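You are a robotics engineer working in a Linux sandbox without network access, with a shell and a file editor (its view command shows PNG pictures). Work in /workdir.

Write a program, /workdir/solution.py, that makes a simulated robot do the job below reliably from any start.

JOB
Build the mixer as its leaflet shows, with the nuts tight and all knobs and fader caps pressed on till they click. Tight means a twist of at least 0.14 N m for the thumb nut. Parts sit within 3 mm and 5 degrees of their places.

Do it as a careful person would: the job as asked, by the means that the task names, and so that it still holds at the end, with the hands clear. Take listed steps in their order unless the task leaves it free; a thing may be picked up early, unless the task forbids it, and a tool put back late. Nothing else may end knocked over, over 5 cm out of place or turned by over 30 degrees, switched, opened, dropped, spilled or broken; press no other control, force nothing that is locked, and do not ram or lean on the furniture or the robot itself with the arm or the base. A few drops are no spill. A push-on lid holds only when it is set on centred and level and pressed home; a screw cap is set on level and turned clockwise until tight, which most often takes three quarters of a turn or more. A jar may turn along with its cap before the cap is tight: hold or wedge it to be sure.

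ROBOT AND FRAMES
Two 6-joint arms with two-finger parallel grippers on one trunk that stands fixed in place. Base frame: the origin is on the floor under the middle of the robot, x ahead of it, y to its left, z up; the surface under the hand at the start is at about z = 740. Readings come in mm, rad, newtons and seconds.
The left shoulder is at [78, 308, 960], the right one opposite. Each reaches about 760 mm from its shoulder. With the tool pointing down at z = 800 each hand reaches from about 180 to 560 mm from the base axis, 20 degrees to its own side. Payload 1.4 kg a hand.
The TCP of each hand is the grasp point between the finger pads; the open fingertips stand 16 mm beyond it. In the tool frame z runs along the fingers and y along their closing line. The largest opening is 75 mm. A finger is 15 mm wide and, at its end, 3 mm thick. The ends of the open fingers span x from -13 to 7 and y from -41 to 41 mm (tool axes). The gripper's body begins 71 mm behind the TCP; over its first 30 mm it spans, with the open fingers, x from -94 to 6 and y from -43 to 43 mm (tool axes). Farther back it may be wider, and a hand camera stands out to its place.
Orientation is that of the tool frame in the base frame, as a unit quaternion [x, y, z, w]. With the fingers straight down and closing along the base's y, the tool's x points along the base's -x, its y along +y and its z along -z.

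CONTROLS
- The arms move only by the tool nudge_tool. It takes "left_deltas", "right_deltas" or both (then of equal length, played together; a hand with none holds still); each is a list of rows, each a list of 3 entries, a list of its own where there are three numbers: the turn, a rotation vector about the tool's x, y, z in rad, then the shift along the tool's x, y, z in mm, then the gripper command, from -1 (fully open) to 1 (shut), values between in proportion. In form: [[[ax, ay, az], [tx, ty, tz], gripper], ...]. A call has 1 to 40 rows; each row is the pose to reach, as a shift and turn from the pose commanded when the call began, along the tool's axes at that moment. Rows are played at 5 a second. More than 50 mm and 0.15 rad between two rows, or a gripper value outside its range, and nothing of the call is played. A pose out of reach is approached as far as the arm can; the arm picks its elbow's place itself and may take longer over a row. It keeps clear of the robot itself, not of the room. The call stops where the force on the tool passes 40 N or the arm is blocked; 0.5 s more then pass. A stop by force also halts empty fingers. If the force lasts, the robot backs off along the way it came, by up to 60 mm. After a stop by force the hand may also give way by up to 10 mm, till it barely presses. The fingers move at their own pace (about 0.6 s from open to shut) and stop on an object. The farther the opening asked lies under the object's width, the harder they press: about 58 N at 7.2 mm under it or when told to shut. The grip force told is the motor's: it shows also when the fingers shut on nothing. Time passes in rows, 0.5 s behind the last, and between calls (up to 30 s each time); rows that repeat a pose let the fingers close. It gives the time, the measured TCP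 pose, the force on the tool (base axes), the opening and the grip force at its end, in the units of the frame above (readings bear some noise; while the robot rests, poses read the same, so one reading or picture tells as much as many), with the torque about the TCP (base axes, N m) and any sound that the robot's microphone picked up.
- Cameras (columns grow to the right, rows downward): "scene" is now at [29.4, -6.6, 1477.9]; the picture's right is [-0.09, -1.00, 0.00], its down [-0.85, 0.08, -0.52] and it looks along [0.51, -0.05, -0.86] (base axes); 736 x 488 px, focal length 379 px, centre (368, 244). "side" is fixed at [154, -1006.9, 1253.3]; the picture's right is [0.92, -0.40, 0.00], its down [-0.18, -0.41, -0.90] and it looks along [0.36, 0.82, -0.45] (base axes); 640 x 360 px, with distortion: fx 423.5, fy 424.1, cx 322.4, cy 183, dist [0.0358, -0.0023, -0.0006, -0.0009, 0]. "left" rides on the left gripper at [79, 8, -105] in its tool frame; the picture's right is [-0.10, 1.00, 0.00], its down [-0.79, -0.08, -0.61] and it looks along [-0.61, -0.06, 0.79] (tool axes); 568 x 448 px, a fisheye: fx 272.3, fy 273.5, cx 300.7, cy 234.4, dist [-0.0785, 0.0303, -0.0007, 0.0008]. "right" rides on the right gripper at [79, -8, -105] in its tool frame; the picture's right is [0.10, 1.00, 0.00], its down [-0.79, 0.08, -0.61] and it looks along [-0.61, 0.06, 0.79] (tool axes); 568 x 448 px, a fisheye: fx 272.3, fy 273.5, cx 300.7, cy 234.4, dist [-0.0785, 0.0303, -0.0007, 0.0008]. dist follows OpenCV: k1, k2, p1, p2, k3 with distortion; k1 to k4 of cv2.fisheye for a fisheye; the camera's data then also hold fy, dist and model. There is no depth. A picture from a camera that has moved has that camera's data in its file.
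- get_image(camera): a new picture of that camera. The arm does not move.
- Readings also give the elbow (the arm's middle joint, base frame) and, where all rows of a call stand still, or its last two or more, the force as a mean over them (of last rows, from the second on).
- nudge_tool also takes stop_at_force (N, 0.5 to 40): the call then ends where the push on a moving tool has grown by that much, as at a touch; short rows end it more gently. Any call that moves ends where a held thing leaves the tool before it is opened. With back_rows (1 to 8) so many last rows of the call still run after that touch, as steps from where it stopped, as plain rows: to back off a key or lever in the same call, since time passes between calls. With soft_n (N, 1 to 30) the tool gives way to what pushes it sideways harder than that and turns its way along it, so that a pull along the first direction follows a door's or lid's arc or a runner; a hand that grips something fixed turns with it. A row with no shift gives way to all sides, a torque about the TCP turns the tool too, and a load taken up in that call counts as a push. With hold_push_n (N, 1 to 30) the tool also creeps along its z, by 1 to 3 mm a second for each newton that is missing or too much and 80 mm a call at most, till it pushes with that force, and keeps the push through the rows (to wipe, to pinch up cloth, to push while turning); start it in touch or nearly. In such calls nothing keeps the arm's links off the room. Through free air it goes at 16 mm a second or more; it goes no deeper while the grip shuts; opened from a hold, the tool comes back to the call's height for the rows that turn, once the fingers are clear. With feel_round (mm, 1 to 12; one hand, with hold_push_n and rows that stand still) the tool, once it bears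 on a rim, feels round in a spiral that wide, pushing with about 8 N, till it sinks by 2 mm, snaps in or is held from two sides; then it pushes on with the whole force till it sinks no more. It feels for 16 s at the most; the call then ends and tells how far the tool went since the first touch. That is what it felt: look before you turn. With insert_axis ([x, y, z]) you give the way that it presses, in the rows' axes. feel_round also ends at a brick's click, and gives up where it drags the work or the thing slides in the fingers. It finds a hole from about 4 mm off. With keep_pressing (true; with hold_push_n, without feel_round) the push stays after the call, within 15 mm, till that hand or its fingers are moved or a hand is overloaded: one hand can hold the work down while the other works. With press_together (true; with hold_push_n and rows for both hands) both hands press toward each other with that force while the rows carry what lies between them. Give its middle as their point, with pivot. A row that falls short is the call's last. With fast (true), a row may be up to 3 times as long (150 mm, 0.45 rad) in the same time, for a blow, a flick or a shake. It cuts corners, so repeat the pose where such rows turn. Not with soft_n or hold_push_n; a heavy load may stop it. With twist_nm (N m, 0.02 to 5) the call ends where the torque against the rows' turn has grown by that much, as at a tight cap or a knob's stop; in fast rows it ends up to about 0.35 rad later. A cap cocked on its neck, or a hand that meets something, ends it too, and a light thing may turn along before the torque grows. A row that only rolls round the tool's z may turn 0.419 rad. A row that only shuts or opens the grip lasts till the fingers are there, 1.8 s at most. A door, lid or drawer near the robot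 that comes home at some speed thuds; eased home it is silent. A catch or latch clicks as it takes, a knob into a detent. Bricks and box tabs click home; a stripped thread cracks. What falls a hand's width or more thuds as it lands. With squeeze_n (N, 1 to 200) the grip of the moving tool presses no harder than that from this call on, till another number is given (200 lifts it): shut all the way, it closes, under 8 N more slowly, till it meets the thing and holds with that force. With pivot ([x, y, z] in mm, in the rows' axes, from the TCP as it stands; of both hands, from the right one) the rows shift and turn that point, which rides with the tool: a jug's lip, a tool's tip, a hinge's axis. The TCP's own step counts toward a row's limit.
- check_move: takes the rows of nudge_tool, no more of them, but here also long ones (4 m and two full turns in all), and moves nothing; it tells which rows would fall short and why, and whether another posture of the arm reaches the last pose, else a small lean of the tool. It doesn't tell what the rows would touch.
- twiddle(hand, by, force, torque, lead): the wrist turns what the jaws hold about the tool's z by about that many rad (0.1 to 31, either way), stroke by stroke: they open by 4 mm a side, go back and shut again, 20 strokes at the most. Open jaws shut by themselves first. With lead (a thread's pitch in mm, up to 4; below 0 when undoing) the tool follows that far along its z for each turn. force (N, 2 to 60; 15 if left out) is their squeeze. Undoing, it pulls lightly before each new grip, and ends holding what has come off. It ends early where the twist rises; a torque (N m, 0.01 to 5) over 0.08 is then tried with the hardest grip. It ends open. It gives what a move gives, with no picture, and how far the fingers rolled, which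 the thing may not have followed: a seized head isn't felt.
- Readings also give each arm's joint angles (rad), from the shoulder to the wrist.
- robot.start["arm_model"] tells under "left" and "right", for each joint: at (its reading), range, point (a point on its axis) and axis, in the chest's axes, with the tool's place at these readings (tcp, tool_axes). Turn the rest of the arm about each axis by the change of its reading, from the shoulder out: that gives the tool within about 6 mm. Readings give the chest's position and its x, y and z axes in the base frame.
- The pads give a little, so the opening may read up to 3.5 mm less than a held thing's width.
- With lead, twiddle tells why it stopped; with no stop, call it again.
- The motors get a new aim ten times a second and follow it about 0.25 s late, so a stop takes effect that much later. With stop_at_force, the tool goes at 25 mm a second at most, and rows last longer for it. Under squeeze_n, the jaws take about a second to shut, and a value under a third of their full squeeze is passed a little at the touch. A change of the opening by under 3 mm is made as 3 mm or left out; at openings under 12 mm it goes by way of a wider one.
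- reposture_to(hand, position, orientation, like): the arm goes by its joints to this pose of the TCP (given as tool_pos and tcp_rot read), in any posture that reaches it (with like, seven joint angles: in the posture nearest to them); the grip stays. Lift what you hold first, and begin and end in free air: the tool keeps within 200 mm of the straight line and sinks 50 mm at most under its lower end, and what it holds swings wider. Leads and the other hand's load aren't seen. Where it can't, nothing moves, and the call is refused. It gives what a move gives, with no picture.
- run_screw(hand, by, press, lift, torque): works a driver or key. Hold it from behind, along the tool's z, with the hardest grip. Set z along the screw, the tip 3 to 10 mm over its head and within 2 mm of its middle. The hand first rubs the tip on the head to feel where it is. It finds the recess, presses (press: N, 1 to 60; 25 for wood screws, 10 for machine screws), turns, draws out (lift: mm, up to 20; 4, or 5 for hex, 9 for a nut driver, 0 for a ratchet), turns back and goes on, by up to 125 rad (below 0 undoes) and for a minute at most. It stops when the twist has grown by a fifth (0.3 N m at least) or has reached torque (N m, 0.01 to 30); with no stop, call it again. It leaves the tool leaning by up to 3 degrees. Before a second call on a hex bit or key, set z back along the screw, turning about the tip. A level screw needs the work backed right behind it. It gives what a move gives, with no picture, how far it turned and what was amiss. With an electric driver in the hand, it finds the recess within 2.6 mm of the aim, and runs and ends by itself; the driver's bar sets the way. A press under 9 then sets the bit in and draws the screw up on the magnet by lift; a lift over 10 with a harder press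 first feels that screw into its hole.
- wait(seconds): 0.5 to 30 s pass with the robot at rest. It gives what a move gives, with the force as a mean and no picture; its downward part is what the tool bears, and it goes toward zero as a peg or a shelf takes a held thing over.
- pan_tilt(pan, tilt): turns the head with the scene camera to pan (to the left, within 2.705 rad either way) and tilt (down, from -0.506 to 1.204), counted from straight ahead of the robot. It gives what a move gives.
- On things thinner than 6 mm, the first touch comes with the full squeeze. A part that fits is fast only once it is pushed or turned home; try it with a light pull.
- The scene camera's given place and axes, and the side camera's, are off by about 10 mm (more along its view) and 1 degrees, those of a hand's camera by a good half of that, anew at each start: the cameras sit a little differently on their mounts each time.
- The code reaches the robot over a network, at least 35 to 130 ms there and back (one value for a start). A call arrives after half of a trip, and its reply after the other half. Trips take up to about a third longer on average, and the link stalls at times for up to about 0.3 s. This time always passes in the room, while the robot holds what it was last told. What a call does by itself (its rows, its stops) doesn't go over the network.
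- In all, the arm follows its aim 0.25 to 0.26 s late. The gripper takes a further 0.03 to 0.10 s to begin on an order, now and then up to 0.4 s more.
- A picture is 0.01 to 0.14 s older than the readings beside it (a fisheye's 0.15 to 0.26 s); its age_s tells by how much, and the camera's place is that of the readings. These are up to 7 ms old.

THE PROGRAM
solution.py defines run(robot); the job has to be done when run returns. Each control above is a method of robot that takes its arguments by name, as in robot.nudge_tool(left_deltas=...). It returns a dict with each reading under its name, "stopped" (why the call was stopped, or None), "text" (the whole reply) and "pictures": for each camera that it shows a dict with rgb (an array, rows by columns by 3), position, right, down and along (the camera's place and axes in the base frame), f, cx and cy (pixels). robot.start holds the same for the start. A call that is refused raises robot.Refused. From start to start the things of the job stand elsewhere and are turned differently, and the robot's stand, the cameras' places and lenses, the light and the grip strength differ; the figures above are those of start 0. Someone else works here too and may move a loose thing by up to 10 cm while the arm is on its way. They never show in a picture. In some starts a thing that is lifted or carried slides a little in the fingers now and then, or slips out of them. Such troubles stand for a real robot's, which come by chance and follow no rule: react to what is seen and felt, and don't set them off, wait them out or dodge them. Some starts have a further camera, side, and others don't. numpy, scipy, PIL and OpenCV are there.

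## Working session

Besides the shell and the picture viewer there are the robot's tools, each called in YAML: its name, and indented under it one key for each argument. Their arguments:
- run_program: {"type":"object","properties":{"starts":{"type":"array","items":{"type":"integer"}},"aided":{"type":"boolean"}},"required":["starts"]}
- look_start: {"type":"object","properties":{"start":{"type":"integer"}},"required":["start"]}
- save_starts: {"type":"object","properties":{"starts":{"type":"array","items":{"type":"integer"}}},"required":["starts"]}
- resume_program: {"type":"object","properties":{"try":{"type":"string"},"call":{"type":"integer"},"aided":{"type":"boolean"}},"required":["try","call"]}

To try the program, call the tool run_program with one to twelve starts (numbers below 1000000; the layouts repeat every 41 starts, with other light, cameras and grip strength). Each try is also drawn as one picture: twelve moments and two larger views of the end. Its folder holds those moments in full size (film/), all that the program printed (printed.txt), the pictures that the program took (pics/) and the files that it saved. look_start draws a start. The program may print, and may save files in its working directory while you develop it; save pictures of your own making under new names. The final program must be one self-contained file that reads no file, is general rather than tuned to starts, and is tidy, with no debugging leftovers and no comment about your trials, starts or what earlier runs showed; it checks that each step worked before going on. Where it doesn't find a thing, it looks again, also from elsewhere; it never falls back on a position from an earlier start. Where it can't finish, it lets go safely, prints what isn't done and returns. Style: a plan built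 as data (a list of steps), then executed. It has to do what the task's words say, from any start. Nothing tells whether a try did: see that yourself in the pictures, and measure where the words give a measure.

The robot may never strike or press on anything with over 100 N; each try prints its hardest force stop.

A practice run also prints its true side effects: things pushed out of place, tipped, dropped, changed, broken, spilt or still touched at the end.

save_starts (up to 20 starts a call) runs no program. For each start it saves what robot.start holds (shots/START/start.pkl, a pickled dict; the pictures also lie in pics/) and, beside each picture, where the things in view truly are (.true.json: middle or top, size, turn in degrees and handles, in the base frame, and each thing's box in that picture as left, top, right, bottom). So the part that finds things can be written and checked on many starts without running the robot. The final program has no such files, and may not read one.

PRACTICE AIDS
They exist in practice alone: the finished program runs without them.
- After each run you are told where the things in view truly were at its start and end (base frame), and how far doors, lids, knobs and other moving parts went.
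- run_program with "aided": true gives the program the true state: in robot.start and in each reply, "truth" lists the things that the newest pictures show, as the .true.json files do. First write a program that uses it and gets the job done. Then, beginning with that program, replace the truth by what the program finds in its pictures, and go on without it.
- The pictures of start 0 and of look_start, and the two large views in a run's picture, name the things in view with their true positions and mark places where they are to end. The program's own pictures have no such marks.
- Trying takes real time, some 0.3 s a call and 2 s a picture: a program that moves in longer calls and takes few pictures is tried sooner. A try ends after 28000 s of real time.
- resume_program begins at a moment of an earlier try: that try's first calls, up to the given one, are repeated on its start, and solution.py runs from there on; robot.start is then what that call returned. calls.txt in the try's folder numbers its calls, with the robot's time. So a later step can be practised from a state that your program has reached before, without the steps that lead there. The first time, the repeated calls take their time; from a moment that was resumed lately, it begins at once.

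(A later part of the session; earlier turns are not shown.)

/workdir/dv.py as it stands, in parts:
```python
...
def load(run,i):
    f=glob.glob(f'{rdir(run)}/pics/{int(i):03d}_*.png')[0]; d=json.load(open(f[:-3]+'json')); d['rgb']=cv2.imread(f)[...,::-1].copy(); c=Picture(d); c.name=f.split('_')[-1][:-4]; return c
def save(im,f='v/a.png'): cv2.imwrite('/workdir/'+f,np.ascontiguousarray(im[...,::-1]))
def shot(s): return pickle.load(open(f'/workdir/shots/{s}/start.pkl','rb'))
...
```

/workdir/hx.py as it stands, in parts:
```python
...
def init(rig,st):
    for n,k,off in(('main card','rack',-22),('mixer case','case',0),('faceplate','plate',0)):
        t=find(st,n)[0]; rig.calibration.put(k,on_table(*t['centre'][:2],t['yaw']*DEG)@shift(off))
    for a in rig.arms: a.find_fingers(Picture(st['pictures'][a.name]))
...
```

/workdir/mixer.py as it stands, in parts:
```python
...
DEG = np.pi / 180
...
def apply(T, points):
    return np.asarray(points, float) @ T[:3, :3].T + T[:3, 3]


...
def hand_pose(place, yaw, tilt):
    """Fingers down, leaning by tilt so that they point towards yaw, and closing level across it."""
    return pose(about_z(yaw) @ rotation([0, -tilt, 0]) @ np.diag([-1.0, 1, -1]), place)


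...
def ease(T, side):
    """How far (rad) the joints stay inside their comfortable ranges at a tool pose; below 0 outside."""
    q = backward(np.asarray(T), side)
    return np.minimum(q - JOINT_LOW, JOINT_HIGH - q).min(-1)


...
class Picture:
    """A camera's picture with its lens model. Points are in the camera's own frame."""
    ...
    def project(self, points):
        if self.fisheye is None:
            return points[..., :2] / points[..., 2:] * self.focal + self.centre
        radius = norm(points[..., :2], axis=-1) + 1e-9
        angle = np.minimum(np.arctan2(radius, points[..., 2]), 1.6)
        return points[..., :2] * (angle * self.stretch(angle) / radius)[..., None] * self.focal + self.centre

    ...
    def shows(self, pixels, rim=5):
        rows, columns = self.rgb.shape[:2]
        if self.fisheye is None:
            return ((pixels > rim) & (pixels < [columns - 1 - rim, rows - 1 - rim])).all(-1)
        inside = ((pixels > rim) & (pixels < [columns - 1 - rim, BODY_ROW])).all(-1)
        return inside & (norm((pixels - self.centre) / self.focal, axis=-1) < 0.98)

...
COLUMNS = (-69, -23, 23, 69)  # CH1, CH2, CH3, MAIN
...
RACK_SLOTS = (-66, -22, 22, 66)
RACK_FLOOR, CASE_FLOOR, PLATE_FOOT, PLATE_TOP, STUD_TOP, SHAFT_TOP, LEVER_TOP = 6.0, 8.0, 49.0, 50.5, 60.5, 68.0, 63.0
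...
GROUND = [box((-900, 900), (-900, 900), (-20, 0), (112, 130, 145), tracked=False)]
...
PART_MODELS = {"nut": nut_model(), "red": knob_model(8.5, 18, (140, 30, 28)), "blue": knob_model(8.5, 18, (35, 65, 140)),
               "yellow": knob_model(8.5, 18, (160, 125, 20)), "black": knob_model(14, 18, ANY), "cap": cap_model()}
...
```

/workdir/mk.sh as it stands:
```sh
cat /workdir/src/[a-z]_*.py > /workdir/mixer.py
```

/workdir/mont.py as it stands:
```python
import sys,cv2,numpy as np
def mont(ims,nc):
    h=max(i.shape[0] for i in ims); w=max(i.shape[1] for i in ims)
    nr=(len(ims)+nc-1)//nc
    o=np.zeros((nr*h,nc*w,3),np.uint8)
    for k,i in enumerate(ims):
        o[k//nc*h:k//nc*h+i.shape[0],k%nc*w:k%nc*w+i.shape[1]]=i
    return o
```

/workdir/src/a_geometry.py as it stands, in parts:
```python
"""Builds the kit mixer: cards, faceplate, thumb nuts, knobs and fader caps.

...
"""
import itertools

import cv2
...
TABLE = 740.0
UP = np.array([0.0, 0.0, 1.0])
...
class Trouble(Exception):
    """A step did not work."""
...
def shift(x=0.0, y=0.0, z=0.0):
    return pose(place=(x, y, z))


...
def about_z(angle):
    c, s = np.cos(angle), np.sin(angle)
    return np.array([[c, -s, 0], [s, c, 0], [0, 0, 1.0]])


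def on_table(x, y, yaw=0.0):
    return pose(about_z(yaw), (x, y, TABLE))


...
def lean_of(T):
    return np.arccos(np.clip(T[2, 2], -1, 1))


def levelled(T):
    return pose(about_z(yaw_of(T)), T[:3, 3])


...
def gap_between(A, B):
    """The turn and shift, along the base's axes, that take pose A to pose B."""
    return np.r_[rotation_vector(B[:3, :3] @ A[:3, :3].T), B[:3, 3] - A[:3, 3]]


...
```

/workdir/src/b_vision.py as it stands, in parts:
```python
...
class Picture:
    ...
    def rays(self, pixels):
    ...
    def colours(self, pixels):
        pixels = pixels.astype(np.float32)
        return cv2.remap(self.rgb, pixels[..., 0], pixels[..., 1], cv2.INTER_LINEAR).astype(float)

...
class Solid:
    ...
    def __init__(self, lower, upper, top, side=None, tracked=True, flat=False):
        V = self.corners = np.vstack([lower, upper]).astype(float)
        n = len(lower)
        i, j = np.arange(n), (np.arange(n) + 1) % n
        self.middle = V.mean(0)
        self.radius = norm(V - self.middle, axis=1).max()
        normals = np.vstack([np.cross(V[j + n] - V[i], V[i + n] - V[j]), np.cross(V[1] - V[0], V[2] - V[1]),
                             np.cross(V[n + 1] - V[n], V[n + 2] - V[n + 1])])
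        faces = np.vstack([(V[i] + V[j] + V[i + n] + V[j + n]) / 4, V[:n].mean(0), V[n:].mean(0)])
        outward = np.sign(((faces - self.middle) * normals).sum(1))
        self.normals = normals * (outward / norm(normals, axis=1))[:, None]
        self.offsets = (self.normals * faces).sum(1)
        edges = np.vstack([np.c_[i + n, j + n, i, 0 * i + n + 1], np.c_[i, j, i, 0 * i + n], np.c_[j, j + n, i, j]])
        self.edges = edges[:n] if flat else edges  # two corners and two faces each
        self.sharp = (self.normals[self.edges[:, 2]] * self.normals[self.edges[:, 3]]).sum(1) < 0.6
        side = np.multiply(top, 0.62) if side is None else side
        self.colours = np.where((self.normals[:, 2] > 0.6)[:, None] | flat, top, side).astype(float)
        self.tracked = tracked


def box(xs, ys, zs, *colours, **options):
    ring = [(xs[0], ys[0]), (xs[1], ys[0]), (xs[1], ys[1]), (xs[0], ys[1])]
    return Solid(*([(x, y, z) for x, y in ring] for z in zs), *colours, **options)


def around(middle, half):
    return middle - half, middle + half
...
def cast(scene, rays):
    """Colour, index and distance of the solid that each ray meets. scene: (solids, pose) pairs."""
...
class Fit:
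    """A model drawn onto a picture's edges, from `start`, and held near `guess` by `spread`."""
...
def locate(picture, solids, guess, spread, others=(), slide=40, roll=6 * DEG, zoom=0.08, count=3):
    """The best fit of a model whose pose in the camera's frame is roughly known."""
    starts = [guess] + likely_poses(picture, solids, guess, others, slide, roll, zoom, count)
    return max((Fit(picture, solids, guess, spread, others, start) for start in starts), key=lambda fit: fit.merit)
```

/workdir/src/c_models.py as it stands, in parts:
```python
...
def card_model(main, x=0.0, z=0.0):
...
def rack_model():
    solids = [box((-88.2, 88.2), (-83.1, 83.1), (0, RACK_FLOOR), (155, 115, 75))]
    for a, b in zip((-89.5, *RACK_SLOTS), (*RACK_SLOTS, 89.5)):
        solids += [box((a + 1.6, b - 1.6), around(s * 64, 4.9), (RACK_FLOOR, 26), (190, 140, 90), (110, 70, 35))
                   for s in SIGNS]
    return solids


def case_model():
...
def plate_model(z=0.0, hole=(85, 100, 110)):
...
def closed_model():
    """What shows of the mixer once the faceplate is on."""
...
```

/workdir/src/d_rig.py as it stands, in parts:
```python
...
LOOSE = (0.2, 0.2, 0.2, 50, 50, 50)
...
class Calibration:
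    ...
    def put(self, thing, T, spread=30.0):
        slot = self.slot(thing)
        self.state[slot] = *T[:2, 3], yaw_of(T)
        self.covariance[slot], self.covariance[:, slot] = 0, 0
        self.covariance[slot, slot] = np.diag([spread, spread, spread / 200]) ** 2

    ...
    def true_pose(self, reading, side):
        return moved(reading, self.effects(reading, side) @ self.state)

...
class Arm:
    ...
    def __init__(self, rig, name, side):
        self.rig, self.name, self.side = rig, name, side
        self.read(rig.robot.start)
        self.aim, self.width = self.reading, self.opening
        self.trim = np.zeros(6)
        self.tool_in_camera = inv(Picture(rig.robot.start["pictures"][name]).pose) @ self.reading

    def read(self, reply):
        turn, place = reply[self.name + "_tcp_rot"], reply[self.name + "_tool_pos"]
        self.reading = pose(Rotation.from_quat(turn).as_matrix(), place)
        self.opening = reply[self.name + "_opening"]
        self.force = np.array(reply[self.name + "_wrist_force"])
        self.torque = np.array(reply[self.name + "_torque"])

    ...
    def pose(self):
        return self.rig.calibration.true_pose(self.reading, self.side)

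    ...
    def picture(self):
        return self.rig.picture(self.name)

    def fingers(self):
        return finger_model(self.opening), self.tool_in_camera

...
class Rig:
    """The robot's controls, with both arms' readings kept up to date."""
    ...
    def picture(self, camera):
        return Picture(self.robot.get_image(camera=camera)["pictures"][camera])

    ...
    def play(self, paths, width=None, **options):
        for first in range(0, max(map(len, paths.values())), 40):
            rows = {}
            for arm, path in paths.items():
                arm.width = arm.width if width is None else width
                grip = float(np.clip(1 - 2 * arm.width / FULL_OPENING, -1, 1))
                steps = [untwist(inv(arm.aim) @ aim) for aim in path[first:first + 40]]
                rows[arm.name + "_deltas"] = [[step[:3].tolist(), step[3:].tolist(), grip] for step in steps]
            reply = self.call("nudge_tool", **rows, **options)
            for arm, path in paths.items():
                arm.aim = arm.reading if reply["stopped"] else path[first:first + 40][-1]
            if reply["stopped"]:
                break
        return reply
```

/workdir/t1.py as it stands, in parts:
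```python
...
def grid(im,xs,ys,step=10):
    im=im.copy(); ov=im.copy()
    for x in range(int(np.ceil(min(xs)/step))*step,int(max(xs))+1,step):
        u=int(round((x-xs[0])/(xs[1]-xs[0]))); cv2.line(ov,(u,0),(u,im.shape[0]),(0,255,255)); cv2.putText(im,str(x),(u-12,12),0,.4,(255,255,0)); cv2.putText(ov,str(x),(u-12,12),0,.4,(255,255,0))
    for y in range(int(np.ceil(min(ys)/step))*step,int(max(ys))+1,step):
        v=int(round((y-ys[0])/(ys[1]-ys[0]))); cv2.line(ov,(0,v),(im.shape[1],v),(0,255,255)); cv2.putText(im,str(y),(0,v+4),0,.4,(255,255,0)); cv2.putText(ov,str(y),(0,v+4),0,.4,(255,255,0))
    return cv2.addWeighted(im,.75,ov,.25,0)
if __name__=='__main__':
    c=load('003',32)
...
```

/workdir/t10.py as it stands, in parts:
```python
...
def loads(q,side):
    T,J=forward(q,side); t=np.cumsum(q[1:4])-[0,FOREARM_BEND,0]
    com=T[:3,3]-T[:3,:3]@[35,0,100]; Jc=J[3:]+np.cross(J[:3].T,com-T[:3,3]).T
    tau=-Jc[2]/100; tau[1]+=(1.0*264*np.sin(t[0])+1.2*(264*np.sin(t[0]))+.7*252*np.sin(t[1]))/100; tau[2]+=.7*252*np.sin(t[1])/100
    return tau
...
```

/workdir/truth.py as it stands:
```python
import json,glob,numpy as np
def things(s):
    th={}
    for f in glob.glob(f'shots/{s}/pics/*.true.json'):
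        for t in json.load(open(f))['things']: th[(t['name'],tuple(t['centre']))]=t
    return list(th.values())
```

View /workdir/v/a.png

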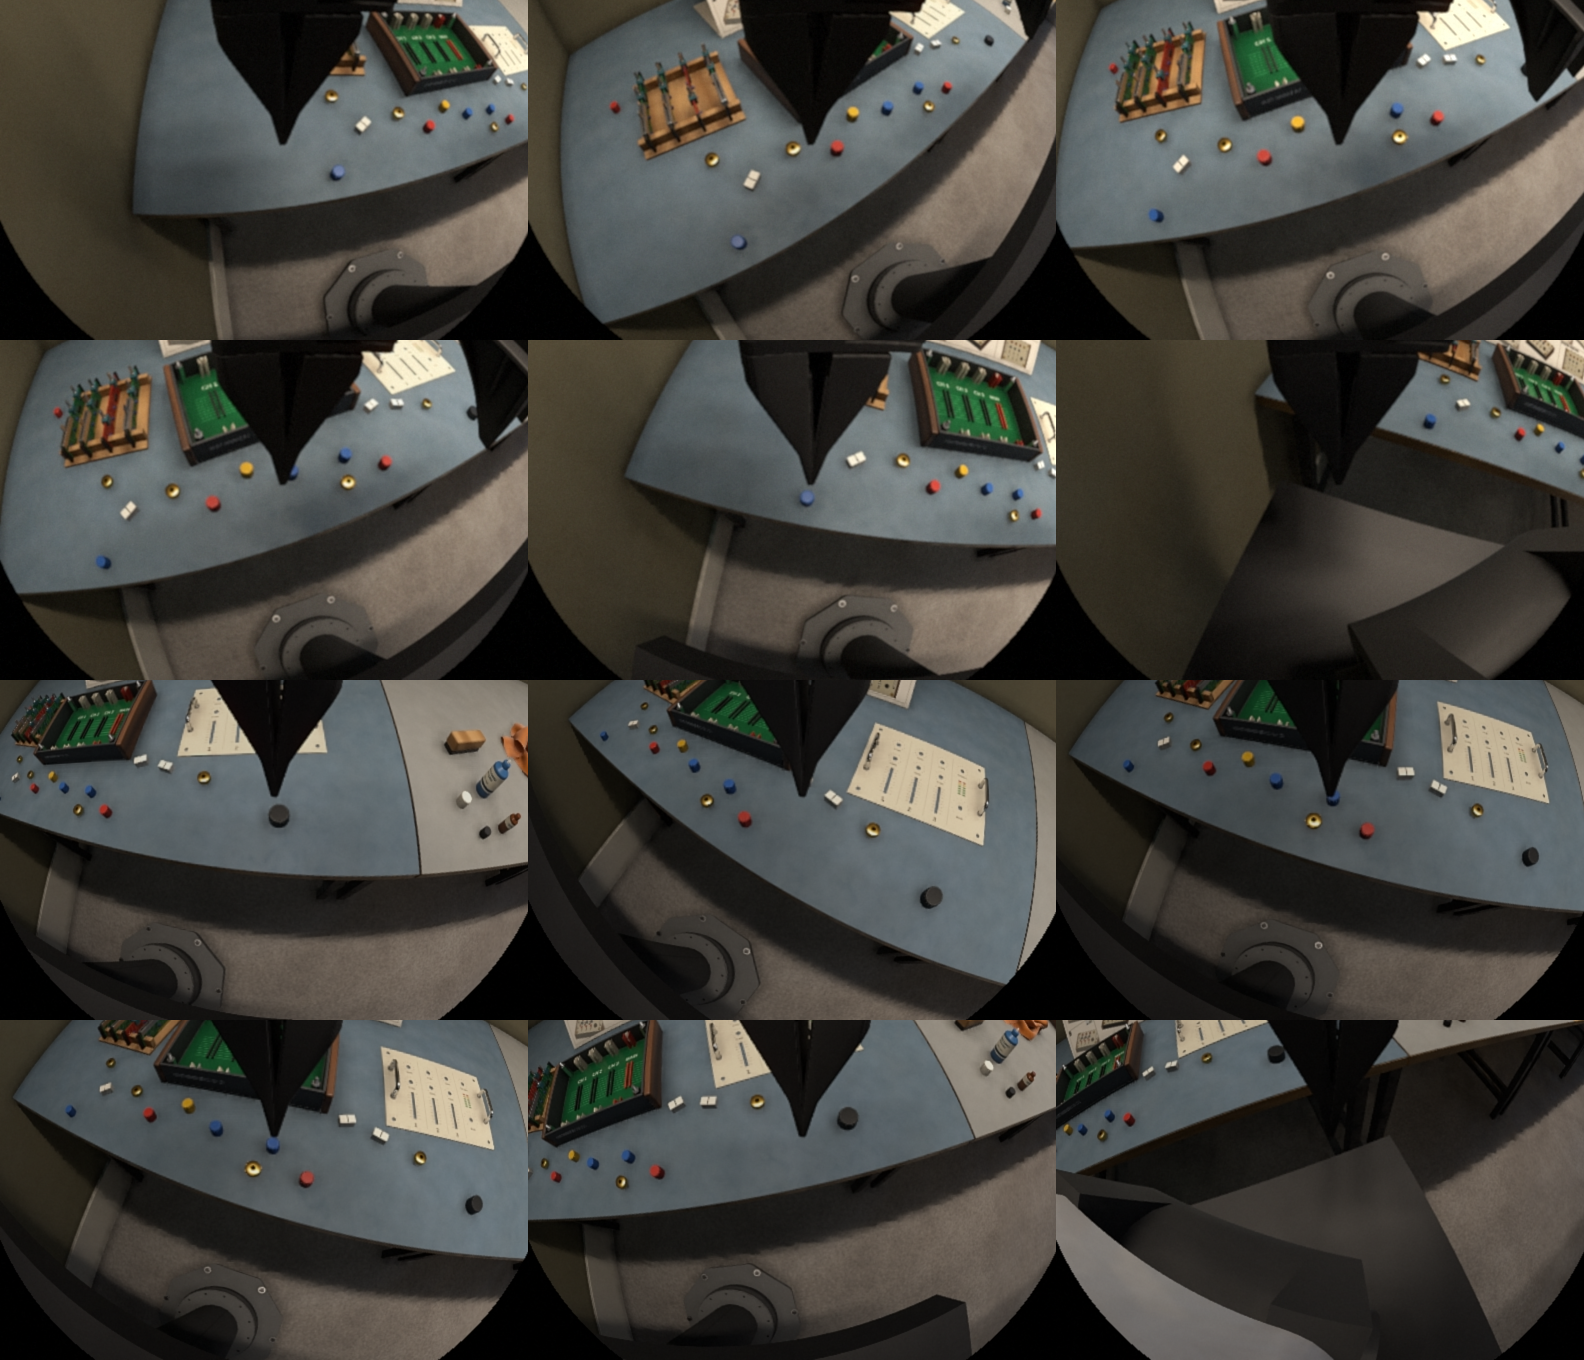

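```bash
cd /workdir; python3 - <<'E'
import json
for l in open('runs/016_start16/log.jsonl'):
    d=json.loads(l); r=d['r']
    if d['call']=='nudge_tool' and d['n']<13: print(d['n'],d['args'],r['left_tool_pos'],r['left_joint angles'],r['stopped'],r['extra'])
print([k for k in r if k!='truth'])
E
python3 - <<'E'
import sys; sys.path.insert(0,'/workdir')
from mixer import *
for z in (850,900,950,1000):
    row=[]
    for t in (0,10,20,30,40):
        xs=[x for x in range(100,800,5) if ease(hand_pose((x,300,z),0,t*DEG),1)>0]; row.append((xs[0],xs[-1]) if xs else None)
    print(z,row)
E
```

```text
1 {'left_deltas': 9} [340.3, 399.8, 969.1] [-0.288, 0.332, 0.0, 1.497, 1.391, 1.595, -0.279] None []
3 {'left_deltas': 8} [358.9, 229.9, 969.4] [0.257, 0.3, 0.0, 1.52, 1.321, 1.573, -0.182] None []
5 {'left_deltas': 8} [341.4, 73.1, 961.2] [0.606, 0.634, 0.0, 1.091, 1.529, 1.518, 0.412] None ['left hand out of reach, approached as far as the arm can: row 5 (row 5: joint 4 at its end (1 is at the shoulder); short by 11.0 mm and 0.017 rad)']
7 {'left_deltas': 7} [349.6, 79.7, 962.8] [0.583, 0.639, 0.0, 1.075, 1.531, 1.524, 0.382] None ['left hand out of reach, approached as far as the arm can: row 1 (row 1: joint 4 at its end (1 is at the shoulder); short by 26.0 mm and 0.035 rad)']
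9 {'left_deltas': 9} [335.6, 310.8, 962.0] [-0.096, 0.36, 0.0, 1.524, 1.456, 1.536, 0.225] None []
11 {'left_deltas': 9} [151.0, 383.7, 927.9] [-0.661, -0.375, 0.0, 2.34, 1.201, 1.588, -0.164] None []
['stopped', 'taken', 'extra']
850 [(110, 515), (145, 555), (195, 600), (250, 645), (310, 685)]
900 [(100, 500), (100, 540), (100, 585), (125, 630), (170, 675)]
950 [(120, 455), (115, 515), (115, 560), (115, 610), (140, 655)]
1000 [(215, 360), (170, 475), (145, 530), (135, 580), (135, 630)]
```

```bash
cd /workdir; cat > t13.py <<'E'
from dv import *
import matplotlib; matplotlib.use('Agg')
E
python3 -c "import matplotlib" ; cat > t13.py <<'E'
from dv import *
ims=[]
for s,k in ((1,2),(2,7),(7,2),(16,7),(17,1),(10,8)):
    d=pickle.load(open(f'runs/016_start{s}/survey.pkl','rb')); rgb=d['pics'][k][3]['rgb']
    L=np.log(cv2.GaussianBlur(rgb.astype(np.float32),(0,0),.8)+10); a=L[...,0]-L[...,1]; b=L[...,2]-L[...,1]
    m=(b-a>.1)&(L[...,1]>np.log(50)); m[325:]=0
    a0,b0=np.median(a[m]),np.median(b[m]); print(s,a0,b0,np.percentile(a[m]-a0,[2,98]),np.percentile(b[m]-b0,[2,98]),np.exp(np.percentile(L[...,1][m],[5,50,95])))
    a-=a0;b-=b0
    # scatter
    sc=np.zeros((340,500,3),np.uint8); ok=(L.max(-1)>np.log(45)); ok[325:]=0
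    u=(a*200+200).astype(int).clip(0,499); v=(-b*160+110).astype(int).clip(0,339)
    sc[v[ok],u[ok]]=(255*(rgb[ok]/255.)**.6).astype(np.uint8)
    for t in np.arange(-1,1.6,.5): cv2.line(sc,(int(t*200+200),0),(int(t*200+200),8),(255,255,255)); cv2.line(sc,(0,int(t*160+110)),(8,int(t*160+110)),(255,255,255))
    cv2.drawMarker(sc,(200,110),(255,255,255),0,8)
    ims+= [np.ascontiguousarray(rgb[:340,40:540][::-1,::-1]),sc]
save(mont(ims,4))
E
python3 t13.py
```

```text
1 -0.10653758 0.0077269077 [-0.85  0.02] [-0.59  0.02] [ 91.26 121.59 162.89]
2 -0.08823633 0.019634247 [-0.1   0.01] [-0.01  0.17] [ 76.85  94.2  109.16]
7 -0.11060381 0.036634445 [-0.33  0.03] [-0.22  0.02] [100.53 123.8  172.92]
16 -0.08872461 0.03537345 [-0.67  0.02] [-0.54  0.01] [ 86.44 110.92 124.57]
17 -0.09428668 0.023422241 [-0.29  0.01] [-0.19  0.01] [ 89.22 113.97 162.55]
10 -0.092451096 0.016342878 [-0.02  0.01] [-0.01  0.03] [ 91.13 118.84 137.24]Traceback (most recent call last):
  File "<string>", line 1, in <module>
    import matplotlib
ModuleNotFoundError: No module named 'matplotlib'
```

View /workdir/v/a.png

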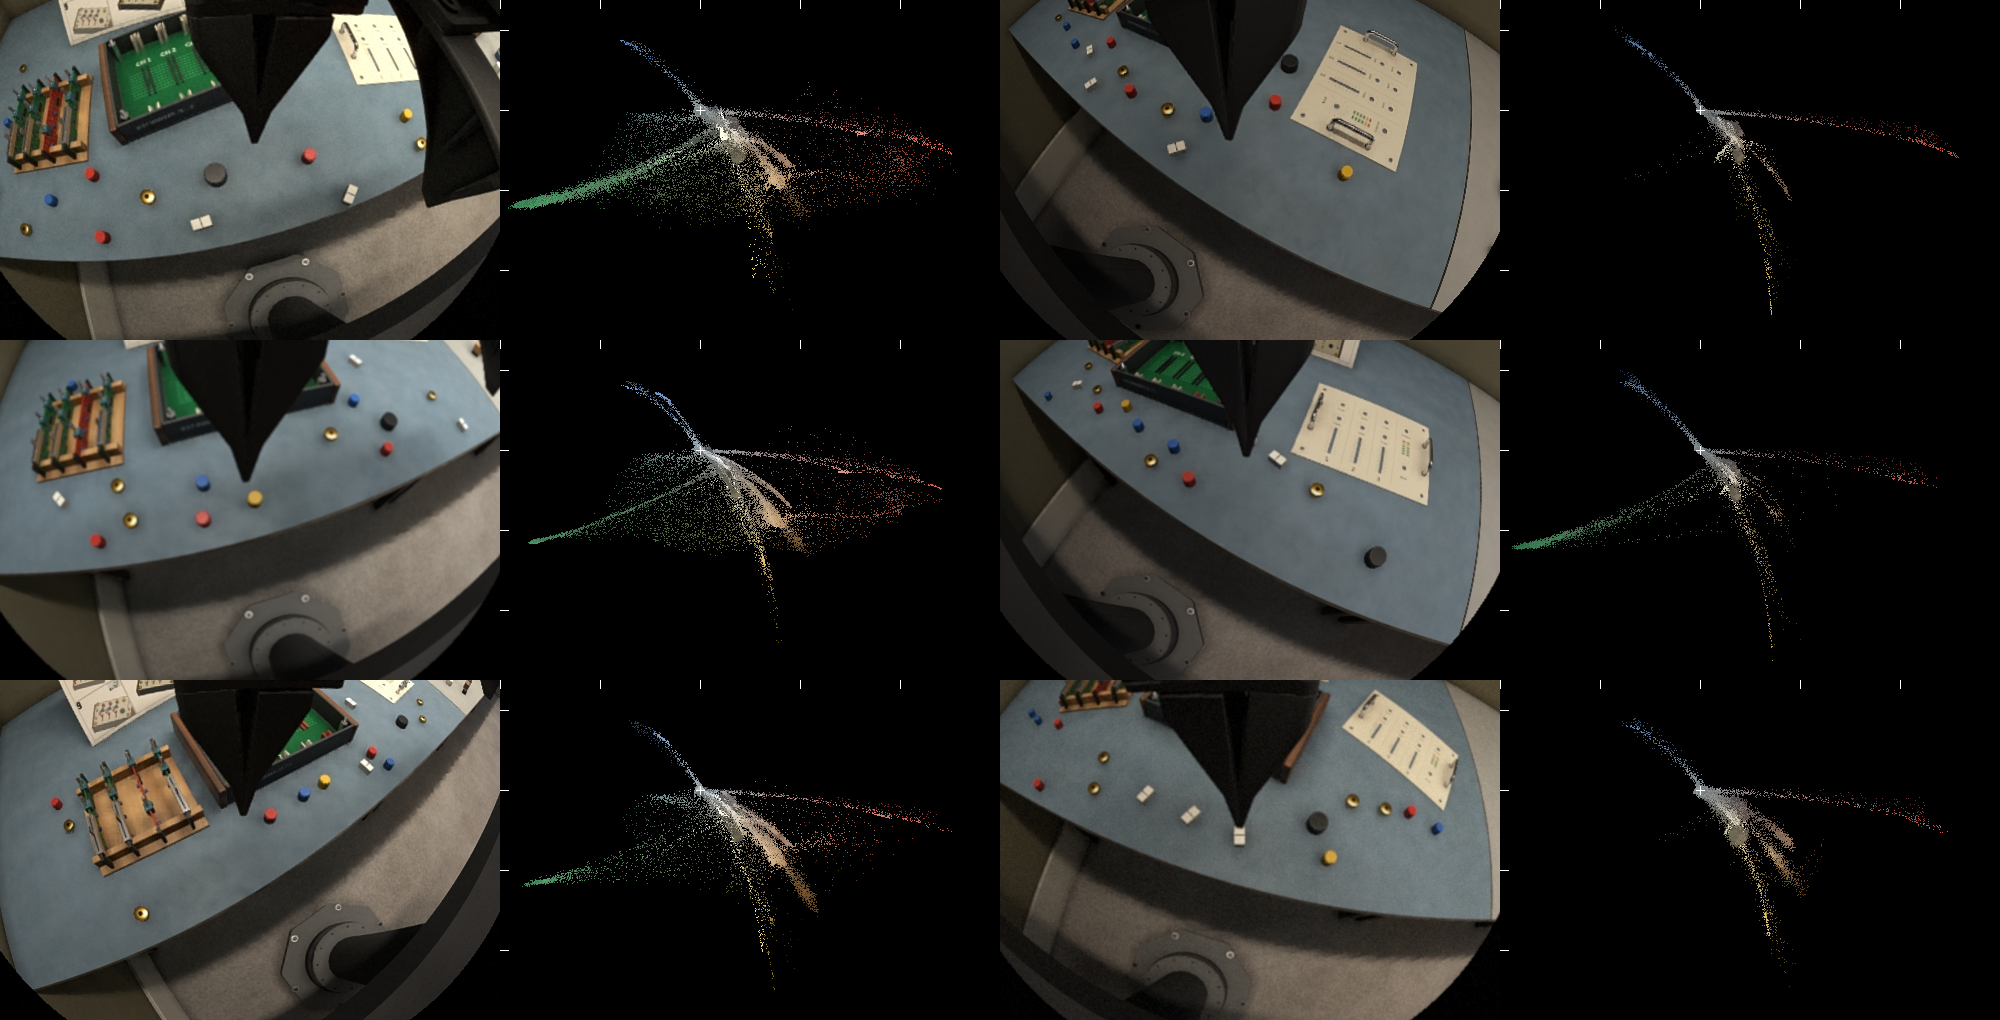

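```bash
cd /workdir; cat > t13.py <<'E'
from dv import *
for s in range(25):
    d=shot(s); out=[]
    for n in('left','right'):
        p=Picture(d['pictures'][n]); rgb=p.rgb
        L=np.log(cv2.GaussianBlur(rgb.astype(np.float32),(0,0),.8)+10); a=L[...,0]-L[...,1]; b=L[...,2]-L[...,1]
        g=np.stack(np.meshgrid(np.arange(400,700,5),np.arange(-500,500,5),[740]),-1).reshape(-1,3)
        px=p.project(apply(inv(p.pose),g)); px=px[p.shows(px)].astype(int); A,B,G=(x[px[:,1],px[:,0]] for x in(a,b,L[...,1])); m=G>np.log(55)
        H,ea,eb=np.histogram2d(A[m],B[m],50,[[-.5,.5]]*2); H=cv2.GaussianBlur(H,(0,0),1); i,j=np.unravel_index(H.argmax(),H.shape)
        near=m&(np.hypot(A-ea[i]-.01,B-eb[j]-.01)<.05); out+=[np.median(A[near]),np.median(B[near]),np.exp(np.median(G[near])),np.std(A[near]),np.std(B[near])]
    print(s,np.array(out).round(3).tolist())
E
python3 t13.py | sed 's/\(\.[0-9][0-9][0-9]\)[0-9]*/\1/g'
```

```text
0 [-0.063, 0.046, 163.817, 0.010, 0.007, -0.112, 0.061, 124.821, 0.012, 0.009]
1 [-0.101, 0.008, 160.046, 0.010, 0.008, -0.122, 0.034, 145.955, 0.010, 0.008]
2 [-0.075, 0.032, 159.255, 0.012, 0.009, -0.078, 0.012, 102.943, 0.010, 0.008]
3 [-0.123, 0.057, 163.772, 0.012, 0.009, -0.130, 0.061, 154.496, 0.012, 0.008]
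4 [-0.071, 0.046, 145.768, 0.009, 0.008, -0.063, 0.024, 134.583, 0.008, 0.007]
5 [-0.104, 0.041, 164.675, 0.009, 0.008, -0.115, 0.068, 113.512, 0.010, 0.008]
6 [-0.048, 0.001, 149.061, 0.009, 0.008, -0.009, -0.017, 133.574, 0.010, 0.008]
7 [-0.109, 0.039, 148.203, 0.009, 0.007, -0.108, 0.035, 136.986, 0.010, 0.008]
8 [-0.126, 0.043, 163.785, 0.008, 0.007, -0.100, 0.039, 180.285, 0.012, 0.008]
9 [-0.120, 0.093, 148.925, 0.010, 0.009, -0.133, 0.105, 144.682, 0.009, 0.007]
10 [-0.074, 0.007, 151.279, 0.010, 0.008, -0.079, 0.008, 140.772, 0.012, 0.008]
11 [-0.104, 0.048, 147.477, 0.009, 0.008, -0.128, 0.064, 116.360, 0.013, 0.010]
12 [-0.063, 0.004, 150.503, 0.010, 0.007, -0.094, 0.023, 138.964, 0.014, 0.010]
13 [-0.028, -0.035, 175.311, 0.016, 0.008, -0.057, -0.004, 158.419, 0.014, 0.010]
14 [-0.070, -0.003, 157.470, 0.010, 0.007, -0.094, 0.012, 121.136, 0.010, 0.008]
15 [-0.119, 0.004, 146.932, 0.010, 0.007, -0.109, 0.017, 145.570, 0.012, 0.009]
16 [-0.074, 0.016, 126.780, 0.012, 0.009, -0.089, 0.032, 110.102, 0.009, 0.008]
17 [-0.090, 0.024, 141.240, 0.009, 0.008, -0.105, 0.032, 133.041, 0.009, 0.008]
18 [-0.078, -0.002, 215.067, 0.013, 0.009, -0.123, 0.014, 144.925, 0.010, 0.007]
19 [-0.126, 0.071, 168.125, 0.012, 0.008, -0.054, 0.035, 187.520, 0.012, 0.008]
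20 [-0.116, 0.097, 160.929, 0.014, 0.012, -0.116, 0.107, 147.151, 0.013, 0.010]
21 [-0.056, -0.009, 172.276, 0.012, 0.008, -0.153, 0.075, 181.169, 0.013, 0.008]
22 [-0.070, -0.003, 159.585, 0.012, 0.008, -0.104, 0.010, 127.246, 0.010, 0.008]
23 [-0.093, -0.016, 134.065, 0.012, 0.008, -0.068, -0.035, 124.944, 0.009, 0.008]
24 [-0.122, 0.050, 106.119, 0.009, 0.007, -0.112, 0.050, 97.404, 0.013, 0.010]
```

```bash
cd /workdir; cat > src/e_views.py <<'E'
# ---------------------------------------------------------------- what a hand camera sees on the table

CELL, GRID_CORNER = 2.5, np.array([100.0, -800.0])
GRID = GRID_CORNER + CELL * np.moveaxis(np.indices((350, 620)), 0, -1)
# Colours as they differ from the table's: the range of hue (degrees) and of strength, in log ratios.
TINTS = {"blue": (105, 165, 0.2, 9), "red": (-28, 10, 0.45, 9), "yellow": (-92, -60, 0.45, 9), "wood": (-62, -38, 0.4, 9),
         "green": (-165, -115, 0.35, 9), "pale": (-85, -25, 0.1, 0.4), "table": (-181, 181, -1, 0.075)}


def disc(radius):
    return cv2.getStructuringElement(cv2.MORPH_ELLIPSE, (2 * int(radius / CELL) + 1,) * 2)


def cells(points):
    index = np.round((points[..., :2] - GRID_CORNER) / CELL).astype(int)
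    return tuple(np.moveaxis(np.clip(index, 0, np.array(GRID.shape[:2]) - 1), -1, 0))


class Part:
    """A nut, knob or cap that stands loose on the table."""

    def __init__(self, kind, T, weight=1.0):
        self.kind, self.pose, self.weight = kind, T, weight

    @property
    def place(self):
        return self.pose[:2, 3]


class View:
    """A hand camera's picture, placed in the room by the newest calibration."""

    def __init__(self, arm):
        self.arm, self.picture = arm, arm.picture()
        self.reading, self.fingers = arm.reading, arm.fingers()
        logs = np.log(cv2.GaussianBlur(self.picture.rgb.astype(np.float32), (0, 0), 0.8) + 10)
        self.light, tint = np.exp(logs.max(-1)), logs[..., ::2] - logs[..., 1:2]
        if arm.table_tint is None:
            tints = self.on_grid(np.dstack([tint, self.light]), 0, GRID[100:240:2, 120:520:2]).reshape(-1, 3)
            counts, *edges = np.histogram2d(*tints[tints[:, 2] > 55, :2].T, 30, [[-0.3, 0.06], [-0.12, 0.24]])
            peak = np.unravel_index(cv2.GaussianBlur(counts, (0, 0), 1).argmax(), counts.shape)
            arm.table_tint = np.array([edge[k:k + 2].mean() for edge, k in zip(edges, peak)])
        self.tint = tint - arm.table_tint
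        hue, strength = np.arctan2(self.tint[..., 1], self.tint[..., 0]) / DEG, norm(self.tint, axis=-1)
        self.masks = {name: (a < hue) & (hue < b) & (c < strength) & (strength < d) for name, (a, b, c, d) in TINTS.items()}
        self.masks["table"] &= self.light > 42
        self.masks["pale"] &= self.light > 100

    @property
    def tool(self):
        return self.arm.rig.calibration.true_pose(self.reading, self.arm.side)

    @property
    def camera(self):
        return self.tool @ inv(self.arm.tool_in_camera)

    def pixels_of(self, points):
        return self.picture.project(apply(inv(self.camera), points))

    def on_grid(self, image, height, grid=GRID):
        """An image of the picture's size, laid onto the level plane at a height over the table."""
        pixels = self.pixels_of(np.dstack([grid, np.full(grid.shape[:2], TABLE + height)]))
        pixels = np.where(self.picture.shows(pixels)[..., None], pixels, -9).astype(np.float32)
        return cv2.remap(image.astype(np.float32), pixels[..., 0], pixels[..., 1], cv2.INTER_LINEAR)

    def covered(self, scene=()):
        """The pixels that show the fingers, something of the scene, or nothing of use."""
        pixels = np.moveaxis(np.indices(self.light.shape)[::-1, 1::3, 1::3], 0, -1)
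        bodies = [self.fingers] + [(solids, inv(self.camera) @ T) for solids, T in scene]
        hit = cast(bodies, self.picture.rays(pixels.reshape(-1, 2)))[1].reshape(pixels.shape[:2]) >= 0
        hit = (hit | ~self.picture.shows(pixels)).astype(np.uint8)
        return cv2.dilate(cv2.resize(hit, self.light.shape[::-1], interpolation=cv2.INTER_NEAREST), np.ones((3, 3))) > 0

    def best_rectangle(self, tint, half, height):
        """The score and pose of the rectangle on the table that a colour fills best."""
        inside, table = (self.on_grid(self.masks[name], height, GRID[::2, ::2]) for name in (tint, "table"))
        offsets = (np.moveaxis(np.indices((75, 75)), 0, -1) - 37) * 2 * CELL
        trials = []
        for yaw in np.arange(0, 180, 7.5) * DEG:
            beyond = (abs(offsets @ about_z(yaw)[:2, :2]) - half).max(-1)
            core, ring = (beyond < 0) * 1.0, ((beyond > 0) & (beyond < 25)) * 1.0
            scores = sum(cv2.filter2D(image, -1, kernel, borderType=cv2.BORDER_CONSTANT)
                         for image, kernel in ((inside, core - 2 * ring), (table, 0.3 * ring - core))) / core.sum()
            trials.append((scores.max(), on_table(*GRID[::2, ::2].reshape(-1, 2)[scores.argmax()], yaw)))
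        return max(trials, key=lambda trial: trial[0])

    def likeness(self, solids, T):
        """How well the picture's reds and greens agree with those of a model at T in the camera's frame."""
        pixels = np.moveaxis(np.indices(self.light.shape)[::-1, ::2, ::2], 0, -1).reshape(-1, 2)
        pixels = pixels[self.picture.shows(pixels)]
        colour, index, _ = cast([(solids, T), self.fingers], self.picture.rays(pixels))
        own = (index >= 0) & (index < len(solids)) & (colour[:, 0] > 0)
        if own.sum() < 50:
            return 0.0
        redness = np.log((colour[own, 0] + 10) / (colour[own, 1] + 10))
        return np.corrcoef(redness, self.tint[pixels[own, 1], pixels[own, 0], 0])[0, 1]

    def fit_part(self, kind, T):
        """Fits a part that stands on the table near T."""
        spread = (1e-3, 1e-3, 0.5 if kind == "cap" else 1e-3, 20, 20, 0.5)
        return Fit(self.picture, PART_MODELS[kind] + GROUND, inv(self.camera) @ T, spread, [self.fingers],
                   reaches=(5, 3, 2, 2), spacing=2.0)

    def has_hole(self, T):
        """Whether a yellow part at T is dark in the middle of its top, as a nut is."""
        angles = np.arange(12) * np.pi / 6
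        ring = np.c_[np.cos(angles), np.sin(angles), 0 * angles]
        middle, rim = (self.picture.colours(self.pixels_of(T[:3, 3] + radius * ring + 13.5 * UP)[None])[0].sum(-1)
                       for radius in (1.2, 5.5))
        return middle.min() < 0.62 * np.median(rim)

    def parts(self, scene, table):
        """The loose parts in the picture. scene: the large things; table: the cells of the table's top."""
        camera, free = self.camera, ~self.covered(scene)
        coloured = self.masks["red"] | self.masks["blue"] | self.masks["yellow"]
        plain = ~self.masks["table"] & ~cv2.dilate(coloured.astype(np.uint8), np.ones((5, 5))).astype(bool)
        found = []
        for tint, mask in [(name, self.masks[name]) for name in ("red", "blue", "yellow")] + [("plain", plain)]:
            mask = cv2.morphologyEx((mask & free).astype(np.uint8), cv2.MORPH_OPEN, np.ones((2, 2)))
            contours = cv2.findContours(mask, cv2.RETR_CCOMP, cv2.CHAIN_APPROX_SIMPLE)[0]
            cv2.drawContours(mask, [c for c in contours if cv2.contourArea(c) < 700], -1, 1, -1)
            depth = cv2.GaussianBlur(cv2.distanceTransform(mask, cv2.DIST_L2, 5), (0, 0), 1)
            peaks = np.argwhere((depth > 2) & (depth == cv2.dilate(depth, np.ones((9, 9)))))
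            for row, column in sorted(peaks, key=lambda peak: -depth[tuple(peak)]):
                ray = camera[:3, :3] @ self.picture.rays((column, row))
                distance = (TABLE + 8 - camera[2, 3]) / min(ray[2], -0.01)
                spot, scale = camera[:3, 3] + distance * ray, distance / self.picture.focal[0]
                radius = (depth[row, column] + 0.8) * scale
                if distance > 620 or not 5 < radius < 20 or not table[cells(spot)]:
                    continue
                angles = np.arange(24) * np.pi / 12
                ring = (column, row) + np.c_[np.cos(angles), np.sin(angles)] * (radius + 10) / scale
                ring = np.round(ring[self.picture.shows(ring)]).astype(int).T[::-1]
                if self.masks["table"][tuple(ring)].sum() >= 9 and all(norm(p.place - spot[:2]) > 14 for p in found):
                    found += self.name_part(tint, radius, spot, distance)
        return found

    def name_part(self, tint, radius, spot, distance):
        """The part, if any, that fits a round blob of a tint."""
        if tint == "yellow":
            trials = [("nut", 0), ("yellow", 0)]
        elif tint == "plain":
            trials = [("black", 0)] if radius > 11.7 else [("cap", yaw * DEG) for yaw in range(0, 180, 30)]
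        else:
            trials = [(tint, 0)]
        fits = [(kind, self.fit_part(kind, on_table(*spot[:2], yaw))) for kind, yaw in trials]
        if tint == "yellow":
            fits = fits[:1] if self.has_hole(self.camera @ fits[0][1].pose) else fits[1:]
        kind, fit = max(fits, key=lambda named: named[1].merit)
        T = levelled(self.camera @ fit.pose)
        return [Part(kind, T, fit.quality * (300 / distance) ** 3)] if fit.quality > 0.5 else []


E
python3 - <<'E'
s=open('/workdir/src/d_rig.py').read()
s=s.replace("        self.trim = np.zeros(6)\n","        self.trim, self.table_tint = np.zeros(6), None\n")
s=s.replace('''            for arm, path in paths.items():
                arm.aim = arm.reading if reply["stopped"] else path[first:first + 40][-1]
            if reply["stopped"]:
                break
        return reply
''','''            cut_short = bool(reply["stopped"]) or "out of reach" in reply["text"]
            for arm, path in paths.items():
                arm.aim = arm.reading if cut_short else path[first:first + 40][-1]
            if cut_short:
                break
        return reply
''')
open('/workdir/src/d_rig.py','w').write(s)
E
cat > src/f_bench.py <<'E'
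# ---------------------------------------------------------------- what is known of the bench

TALL = 400.0
MAIN_SLOT = 2  # of the rack
# Where the hands look from: x, y (mirrored for the right hand), z, yaw and tilt in degrees.
OUTLOOKS = ((390, 420, 950, 0, 5), (400, 290, 960, -25, 10), (360, 110, 930, -5, 5), (470, 150, 930, 10, 15),
            (480, 330, 950, 20, 15), (330, 330, 940, 0, 0))


class Bench:
    """Where things are, how far the mixer is built, and where there is room."""

    def __init__(self, rig):
        self.rig, self.calibration = rig, rig.calibration
        self.racked, self.carded, self.closed = set(range(4)), set(), False
        self.fitted, self.parts = [], []
        self.table = self.open = self.low = None

    def things(self):
        return ["case", "rack"] + ([] if self.closed else ["plate"])

    def place(self, thing):
        return self.calibration.place(thing)

    def model(self, thing):
        if thing == "plate":
            return plate_model()
        if thing == "rack":
            return rack_model() + [s for k in self.racked for s in card_model(k == MAIN_SLOT, RACK_SLOTS[k], RACK_FLOOR)]
        if self.closed:
            return closed_model() + [s.at(T) for kind, T in self.fitted for s in PART_MODELS[kind]]
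        return case_model() + [s for k in self.carded for s in card_model(k == 3, COLUMNS[k], CASE_FLOOR)]

    def scene(self, without=()):
        return [(self.model(thing), self.place(thing)) for thing in self.things() if thing not in without]

    def fit(self, view, thing, guess, held=(), slide=30):
        return locate(view.picture, self.model(thing) + GROUND, inv(view.camera) @ guess, LOOSE, [view.fingers, *held], slide)

    def learn(self, view, thing, fit):
        return self.calibration.learn(thing, view.reading, view.arm.side, inv(view.arm.tool_in_camera) @ fit.pose)

    def search(self, views, thing, held=()):
        """Finds a large thing anywhere in the pictures and notes its place; gives its view and fit."""
        mark = {"case": ("pale", (125, 90), 50) if self.closed else ("green", (122, 86), 20),
                "rack": ("wood", (88, 83), 12), "plate": ("pale", (125, 90), 2)}[thing]
        rectangles = sorted(((*view.best_rectangle(*mark), view) for view in views), key=lambda r: -r[0])
        for score, T, view in rectangles[:3]:
            if score < 0.25:
                break
            turns = np.arange(0, 360, 90 if thing == "rack" else 180) * DEG
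            fits = [self.fit(view, thing, T @ pose(about_z(turn)), held, 25) for turn in turns]
            fit = max(fits, key=lambda f: f.quality + view.likeness(self.model(thing), f.pose))
            seen = view.camera @ fit.pose
            if fit.quality > 0.65 and len(fit.outline) > 100 and lean_of(seen) < 12 * DEG and abs(seen[2, 3] - TABLE) < 35:
                self.calibration.put(thing, seen, 60)
                if self.learn(view, thing, fit):
                    return view, fit
        return None

    def take_in(self, views):
        """Makes the map anew from a round of pictures."""
        for thing in self.things():
            found = self.search(views, thing)
            if found is None:
                raise Trouble(f"the {thing} is not to be seen")
            for view in sorted(views, key=lambda v: v.arm is not found[0].arm):
                if view is not found[0] and self.shows(view, thing):
                    fit = self.fit(view, thing, self.place(thing))
                    if fit.quality > 0.7 and len(fit.outline) > 150:
                        self.learn(view, thing, fit)
        self.map_table(views)
        sightings = sorted((part for view in views for part in view.parts(self.scene(), self.table)), key=lambda p: -p.weight)
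        self.parts = []
        for part in sightings:
            near = [other for other in sightings if norm(other.place - part.place) < 15]
            votes = {kind: sum(other.weight for other in near if other.kind == kind) for kind in PART_MODELS}
            if part.kind == max(votes, key=votes.get) and all(norm(other.place - part.place) > 15 for other in self.parts):
                self.parts.append(Part(part.kind, part.pose, votes[part.kind]))

    def shows(self, view, thing):
        corners = apply(self.place(thing), [(x, y, 20) for x in (-90, 0, 90) for y in (-70, 0, 70)])
        return view.picture.shows(view.pixels_of(corners)).sum() >= 7 and norm(corners[4] - view.camera[:3, 3]) < 520

    def map_table(self, views):
        """Marks the table's top, the part of it that is open, and all room with nothing tall in it."""
        bare = sum(view.on_grid(view.masks["table"] & ~view.covered(), 0) for view in views) > 0.8
        bare = cv2.morphologyEx(bare.astype(np.uint8), cv2.MORPH_OPEN, disc(8))
        bare |= self.relief(self.scene(), np.zeros(bare.shape, np.float32)) > 0
        labels, stats = cv2.connectedComponentsWithStats(cv2.morphologyEx(bare, cv2.MORPH_CLOSE, disc(45)))[1:3]
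        self.open = labels == 1 + stats[1:, cv2.CC_STAT_AREA].argmax()
        hull = cv2.convexHull(np.argwhere(self.open)[:, ::-1].astype(np.int32))
        self.table = cv2.fillConvexPoly(np.zeros_like(bare), hull, 1) > 0
        self.low = self.open | (~self.table & np.logical_or.accumulate(self.open[::-1])[::-1])

    def relief(self, scene, heights=None):
        """The height of what stands on each cell of the grid."""
        heights = np.where(self.low, 0, TALL).astype(np.float32) if heights is None else heights
        for corners in sorted((apply(T, s.corners) for solids, T in scene for s in solids), key=lambda c: c[:, 2].max()):
            outline = cv2.convexHull(np.round((corners[:, 1::-1] - GRID_CORNER[::-1]) / CELL * 16).astype(np.int32))
            cv2.fillConvexPoly(heights, outline, float(corners[:, 2].max() - TABLE), shift=4)
        return heights


E
python3 - <<'E'
s=open('/workdir/src/b_vision.py').read()
s=s.replace('''        self.tracked = tracked

''','''        self.tracked = tracked

    def at(self, T):
        other = copy.copy(self)
        other.corners, other.middle, other.normals = apply(T, self.corners), apply(T, self.middle), self.normals @ T[:3, :3].T
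        other.offsets = self.offsets + other.normals @ T[:3, 3]
        return other

''')
open('/workdir/src/b_vision.py','w').write(s)
s=open('/workdir/src/a_geometry.py').read()
s=s.replace("import itertools\n","import copy\nimport itertools\n")
open('/workdir/src/a_geometry.py','w').write(s)
E
sh mk.sh
cat > sv.py <<'E'
import sys,time
from dv import *
class Stub:
    def __init__(s,st): s.start=st
def offline(path,s):
    d=pickle.load(open(path,'rb')); st=d.get('start') or shot(s); rig=Rig(Stub(st)); views=[]
    for a in rig.arms: a.tool_in_camera=d['tic'][a.name]
    for name,reading,op,pic in d['pics']:
        a=getattr(rig,name); a.reading,a.opening=reading,op; a.picture=lambda pic=pic:Picture(pic); views.append(View(a))
    return d,rig,views
def mapim(b):
    h=b.relief(b.scene()); im=np.zeros(h.shape+(3,),np.uint8); im[b.low]=(40,40,40); im[b.table]=(120,60,60); im[b.open]=(110,130,145); m=(h>0)&(h<TALL); im[m]=(h[m,None]*2+(60,100,40)).clip(0,255)
    col=dict(nut=(255,150,0),yellow=(255,255,0),red=(255,0,0),blue=(0,0,255),black=(0,0,0),cap=(255,255,255))
    for p in b.parts: r,c=cells(p.place); cv2.circle(im,(int(c),int(r)),4,col[p.kind],-1)
    return np.ascontiguousarray(im[::-1,::-1])
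def report(d,b):
    tr=d['truth']; g=lambda n:[t for t in tr if t['name']==n][0]
    for n,k,off in(('main card','rack',-22),('mixer case','case',0),('faceplate','plate',0)):
        t=g(n); e=gap_between(on_table(*t['centre'][:2],t['yaw']*DEG)@shift(off),b.place(k)); print(k,e[3:5].round(0),round(e[2]/DEG,1),end='; ')
    print({k:[round(float(p.weight),1) for p in b.parts if p.kind==k] for k in PART_MODELS})
    for t in tr:
        k=t['name'].split()[0].replace('thumb','nut')
        if k in PART_MODELS:
            e=min([norm(p.place-t['centre'][:2]) for p in b.parts if p.kind==k]+[999])
            if e>25: print('  MISS',k,t['centre'],round(e))
if __name__=='__main__':
    ims=[]
    for f in sorted(glob.glob(f'runs/{sys.argv[1]}*/survey.pkl')):
        s=int(f.split('start')[1].split('/')[0])
        if sys.argv[2:] and str(s) not in sys.argv[2:]: continue
        d,rig,views=offline(f,s); b=Bench(rig); t=time.time()
        try: b.take_in(views)
        except Trouble as e: print(s,e); continue
        print(s,'%.0fs'%(time.time()-t),end=' '); report(d,b); ims.append(mapim(b))
    save(mont(ims,3))
E
python3 sv.py 016
```

```text
1 14s rack [ 1. -7.] -0.6; case [-1. -8.] -1.1; plate [-1.  0.] -0.5; {'nut': [2.1, 1.8, 0.1], 'red': [4.2, 3.0, 2.4], 'blue': [2.9, 0.9, 0.7], 'yellow': [2.9], 'black': [3.0], 'cap': [4.0, 3.5, 1.2]}
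  MISS nut [337.0, -208.0, 746.0] 397
10 12s rack [2. 8.] -1.1; case [-18.   3.] 1.0; plate [-4. -1.] 1.0; {'nut': [1.0, 0.8, 0.9, 0.3], 'red': [2.7, 1.5, 0.9, 0.7, 0.4], 'blue': [1.0, 0.7, 1.1], 'yellow': [2.4, 1.4, 0.1], 'black': [1.9], 'cap': [2.5, 1.8, 1.9, 2.1, 1.4, 1.8, 0.3, 0.3, 0.1, 0.2, 0.1, 0.1, 0.1]}
16 13s rack [-7. -6.] -0.8; case [-9. -3.] -0.4; plate [-11.  -8.] -0.5; {'nut': [1.5, 1.8, 1.2, 0.8], 'red': [3.6, 3.1, 0.1], 'blue': [3.2, 2.5, 1.5], 'yellow': [2.4], 'black': [1.6], 'cap': [2.6, 2.1, 2.4]}
17 13s rack [-21.   5.] 0.6; case [-21.   5.] -0.0; plate [-16.   4.] 0.9; {'nut': [1.8, 1.2, 0.4, 0.4], 'red': [3.5, 3.6, 0.3], 'blue': [3.1, 2.0, 0.6], 'yellow': [3.0], 'black': [2.0], 'cap': [3.5, 1.7]}
2 13s rack [  2. -21.] -1.9; case [-10. -21.] -1.6; plate [-20. -24.] -2.7; {'nut': [1.7, 1.6, 0.8, 0.3], 'red': [4.0, 2.6, 2.6], 'blue': [3.4, 2.9, 2.0], 'yellow': [1.3], 'black': [1.5], 'cap': [3.4, 3.6, 3.2]}
7 13s rack [ -6. -11.] -1.9; case [-16. -11.] -1.7; plate [-20. -14.] -1.8; {'nut': [1.9, 1.4, 2.0, 0.4], 'red': [3.8, 3.4, 3.5], 'blue': [3.4, 2.7, 0.2], 'yellow': [3.5], 'black': [1.8], 'cap': [2.0, 1.8, 1.5, 1.2]}
```

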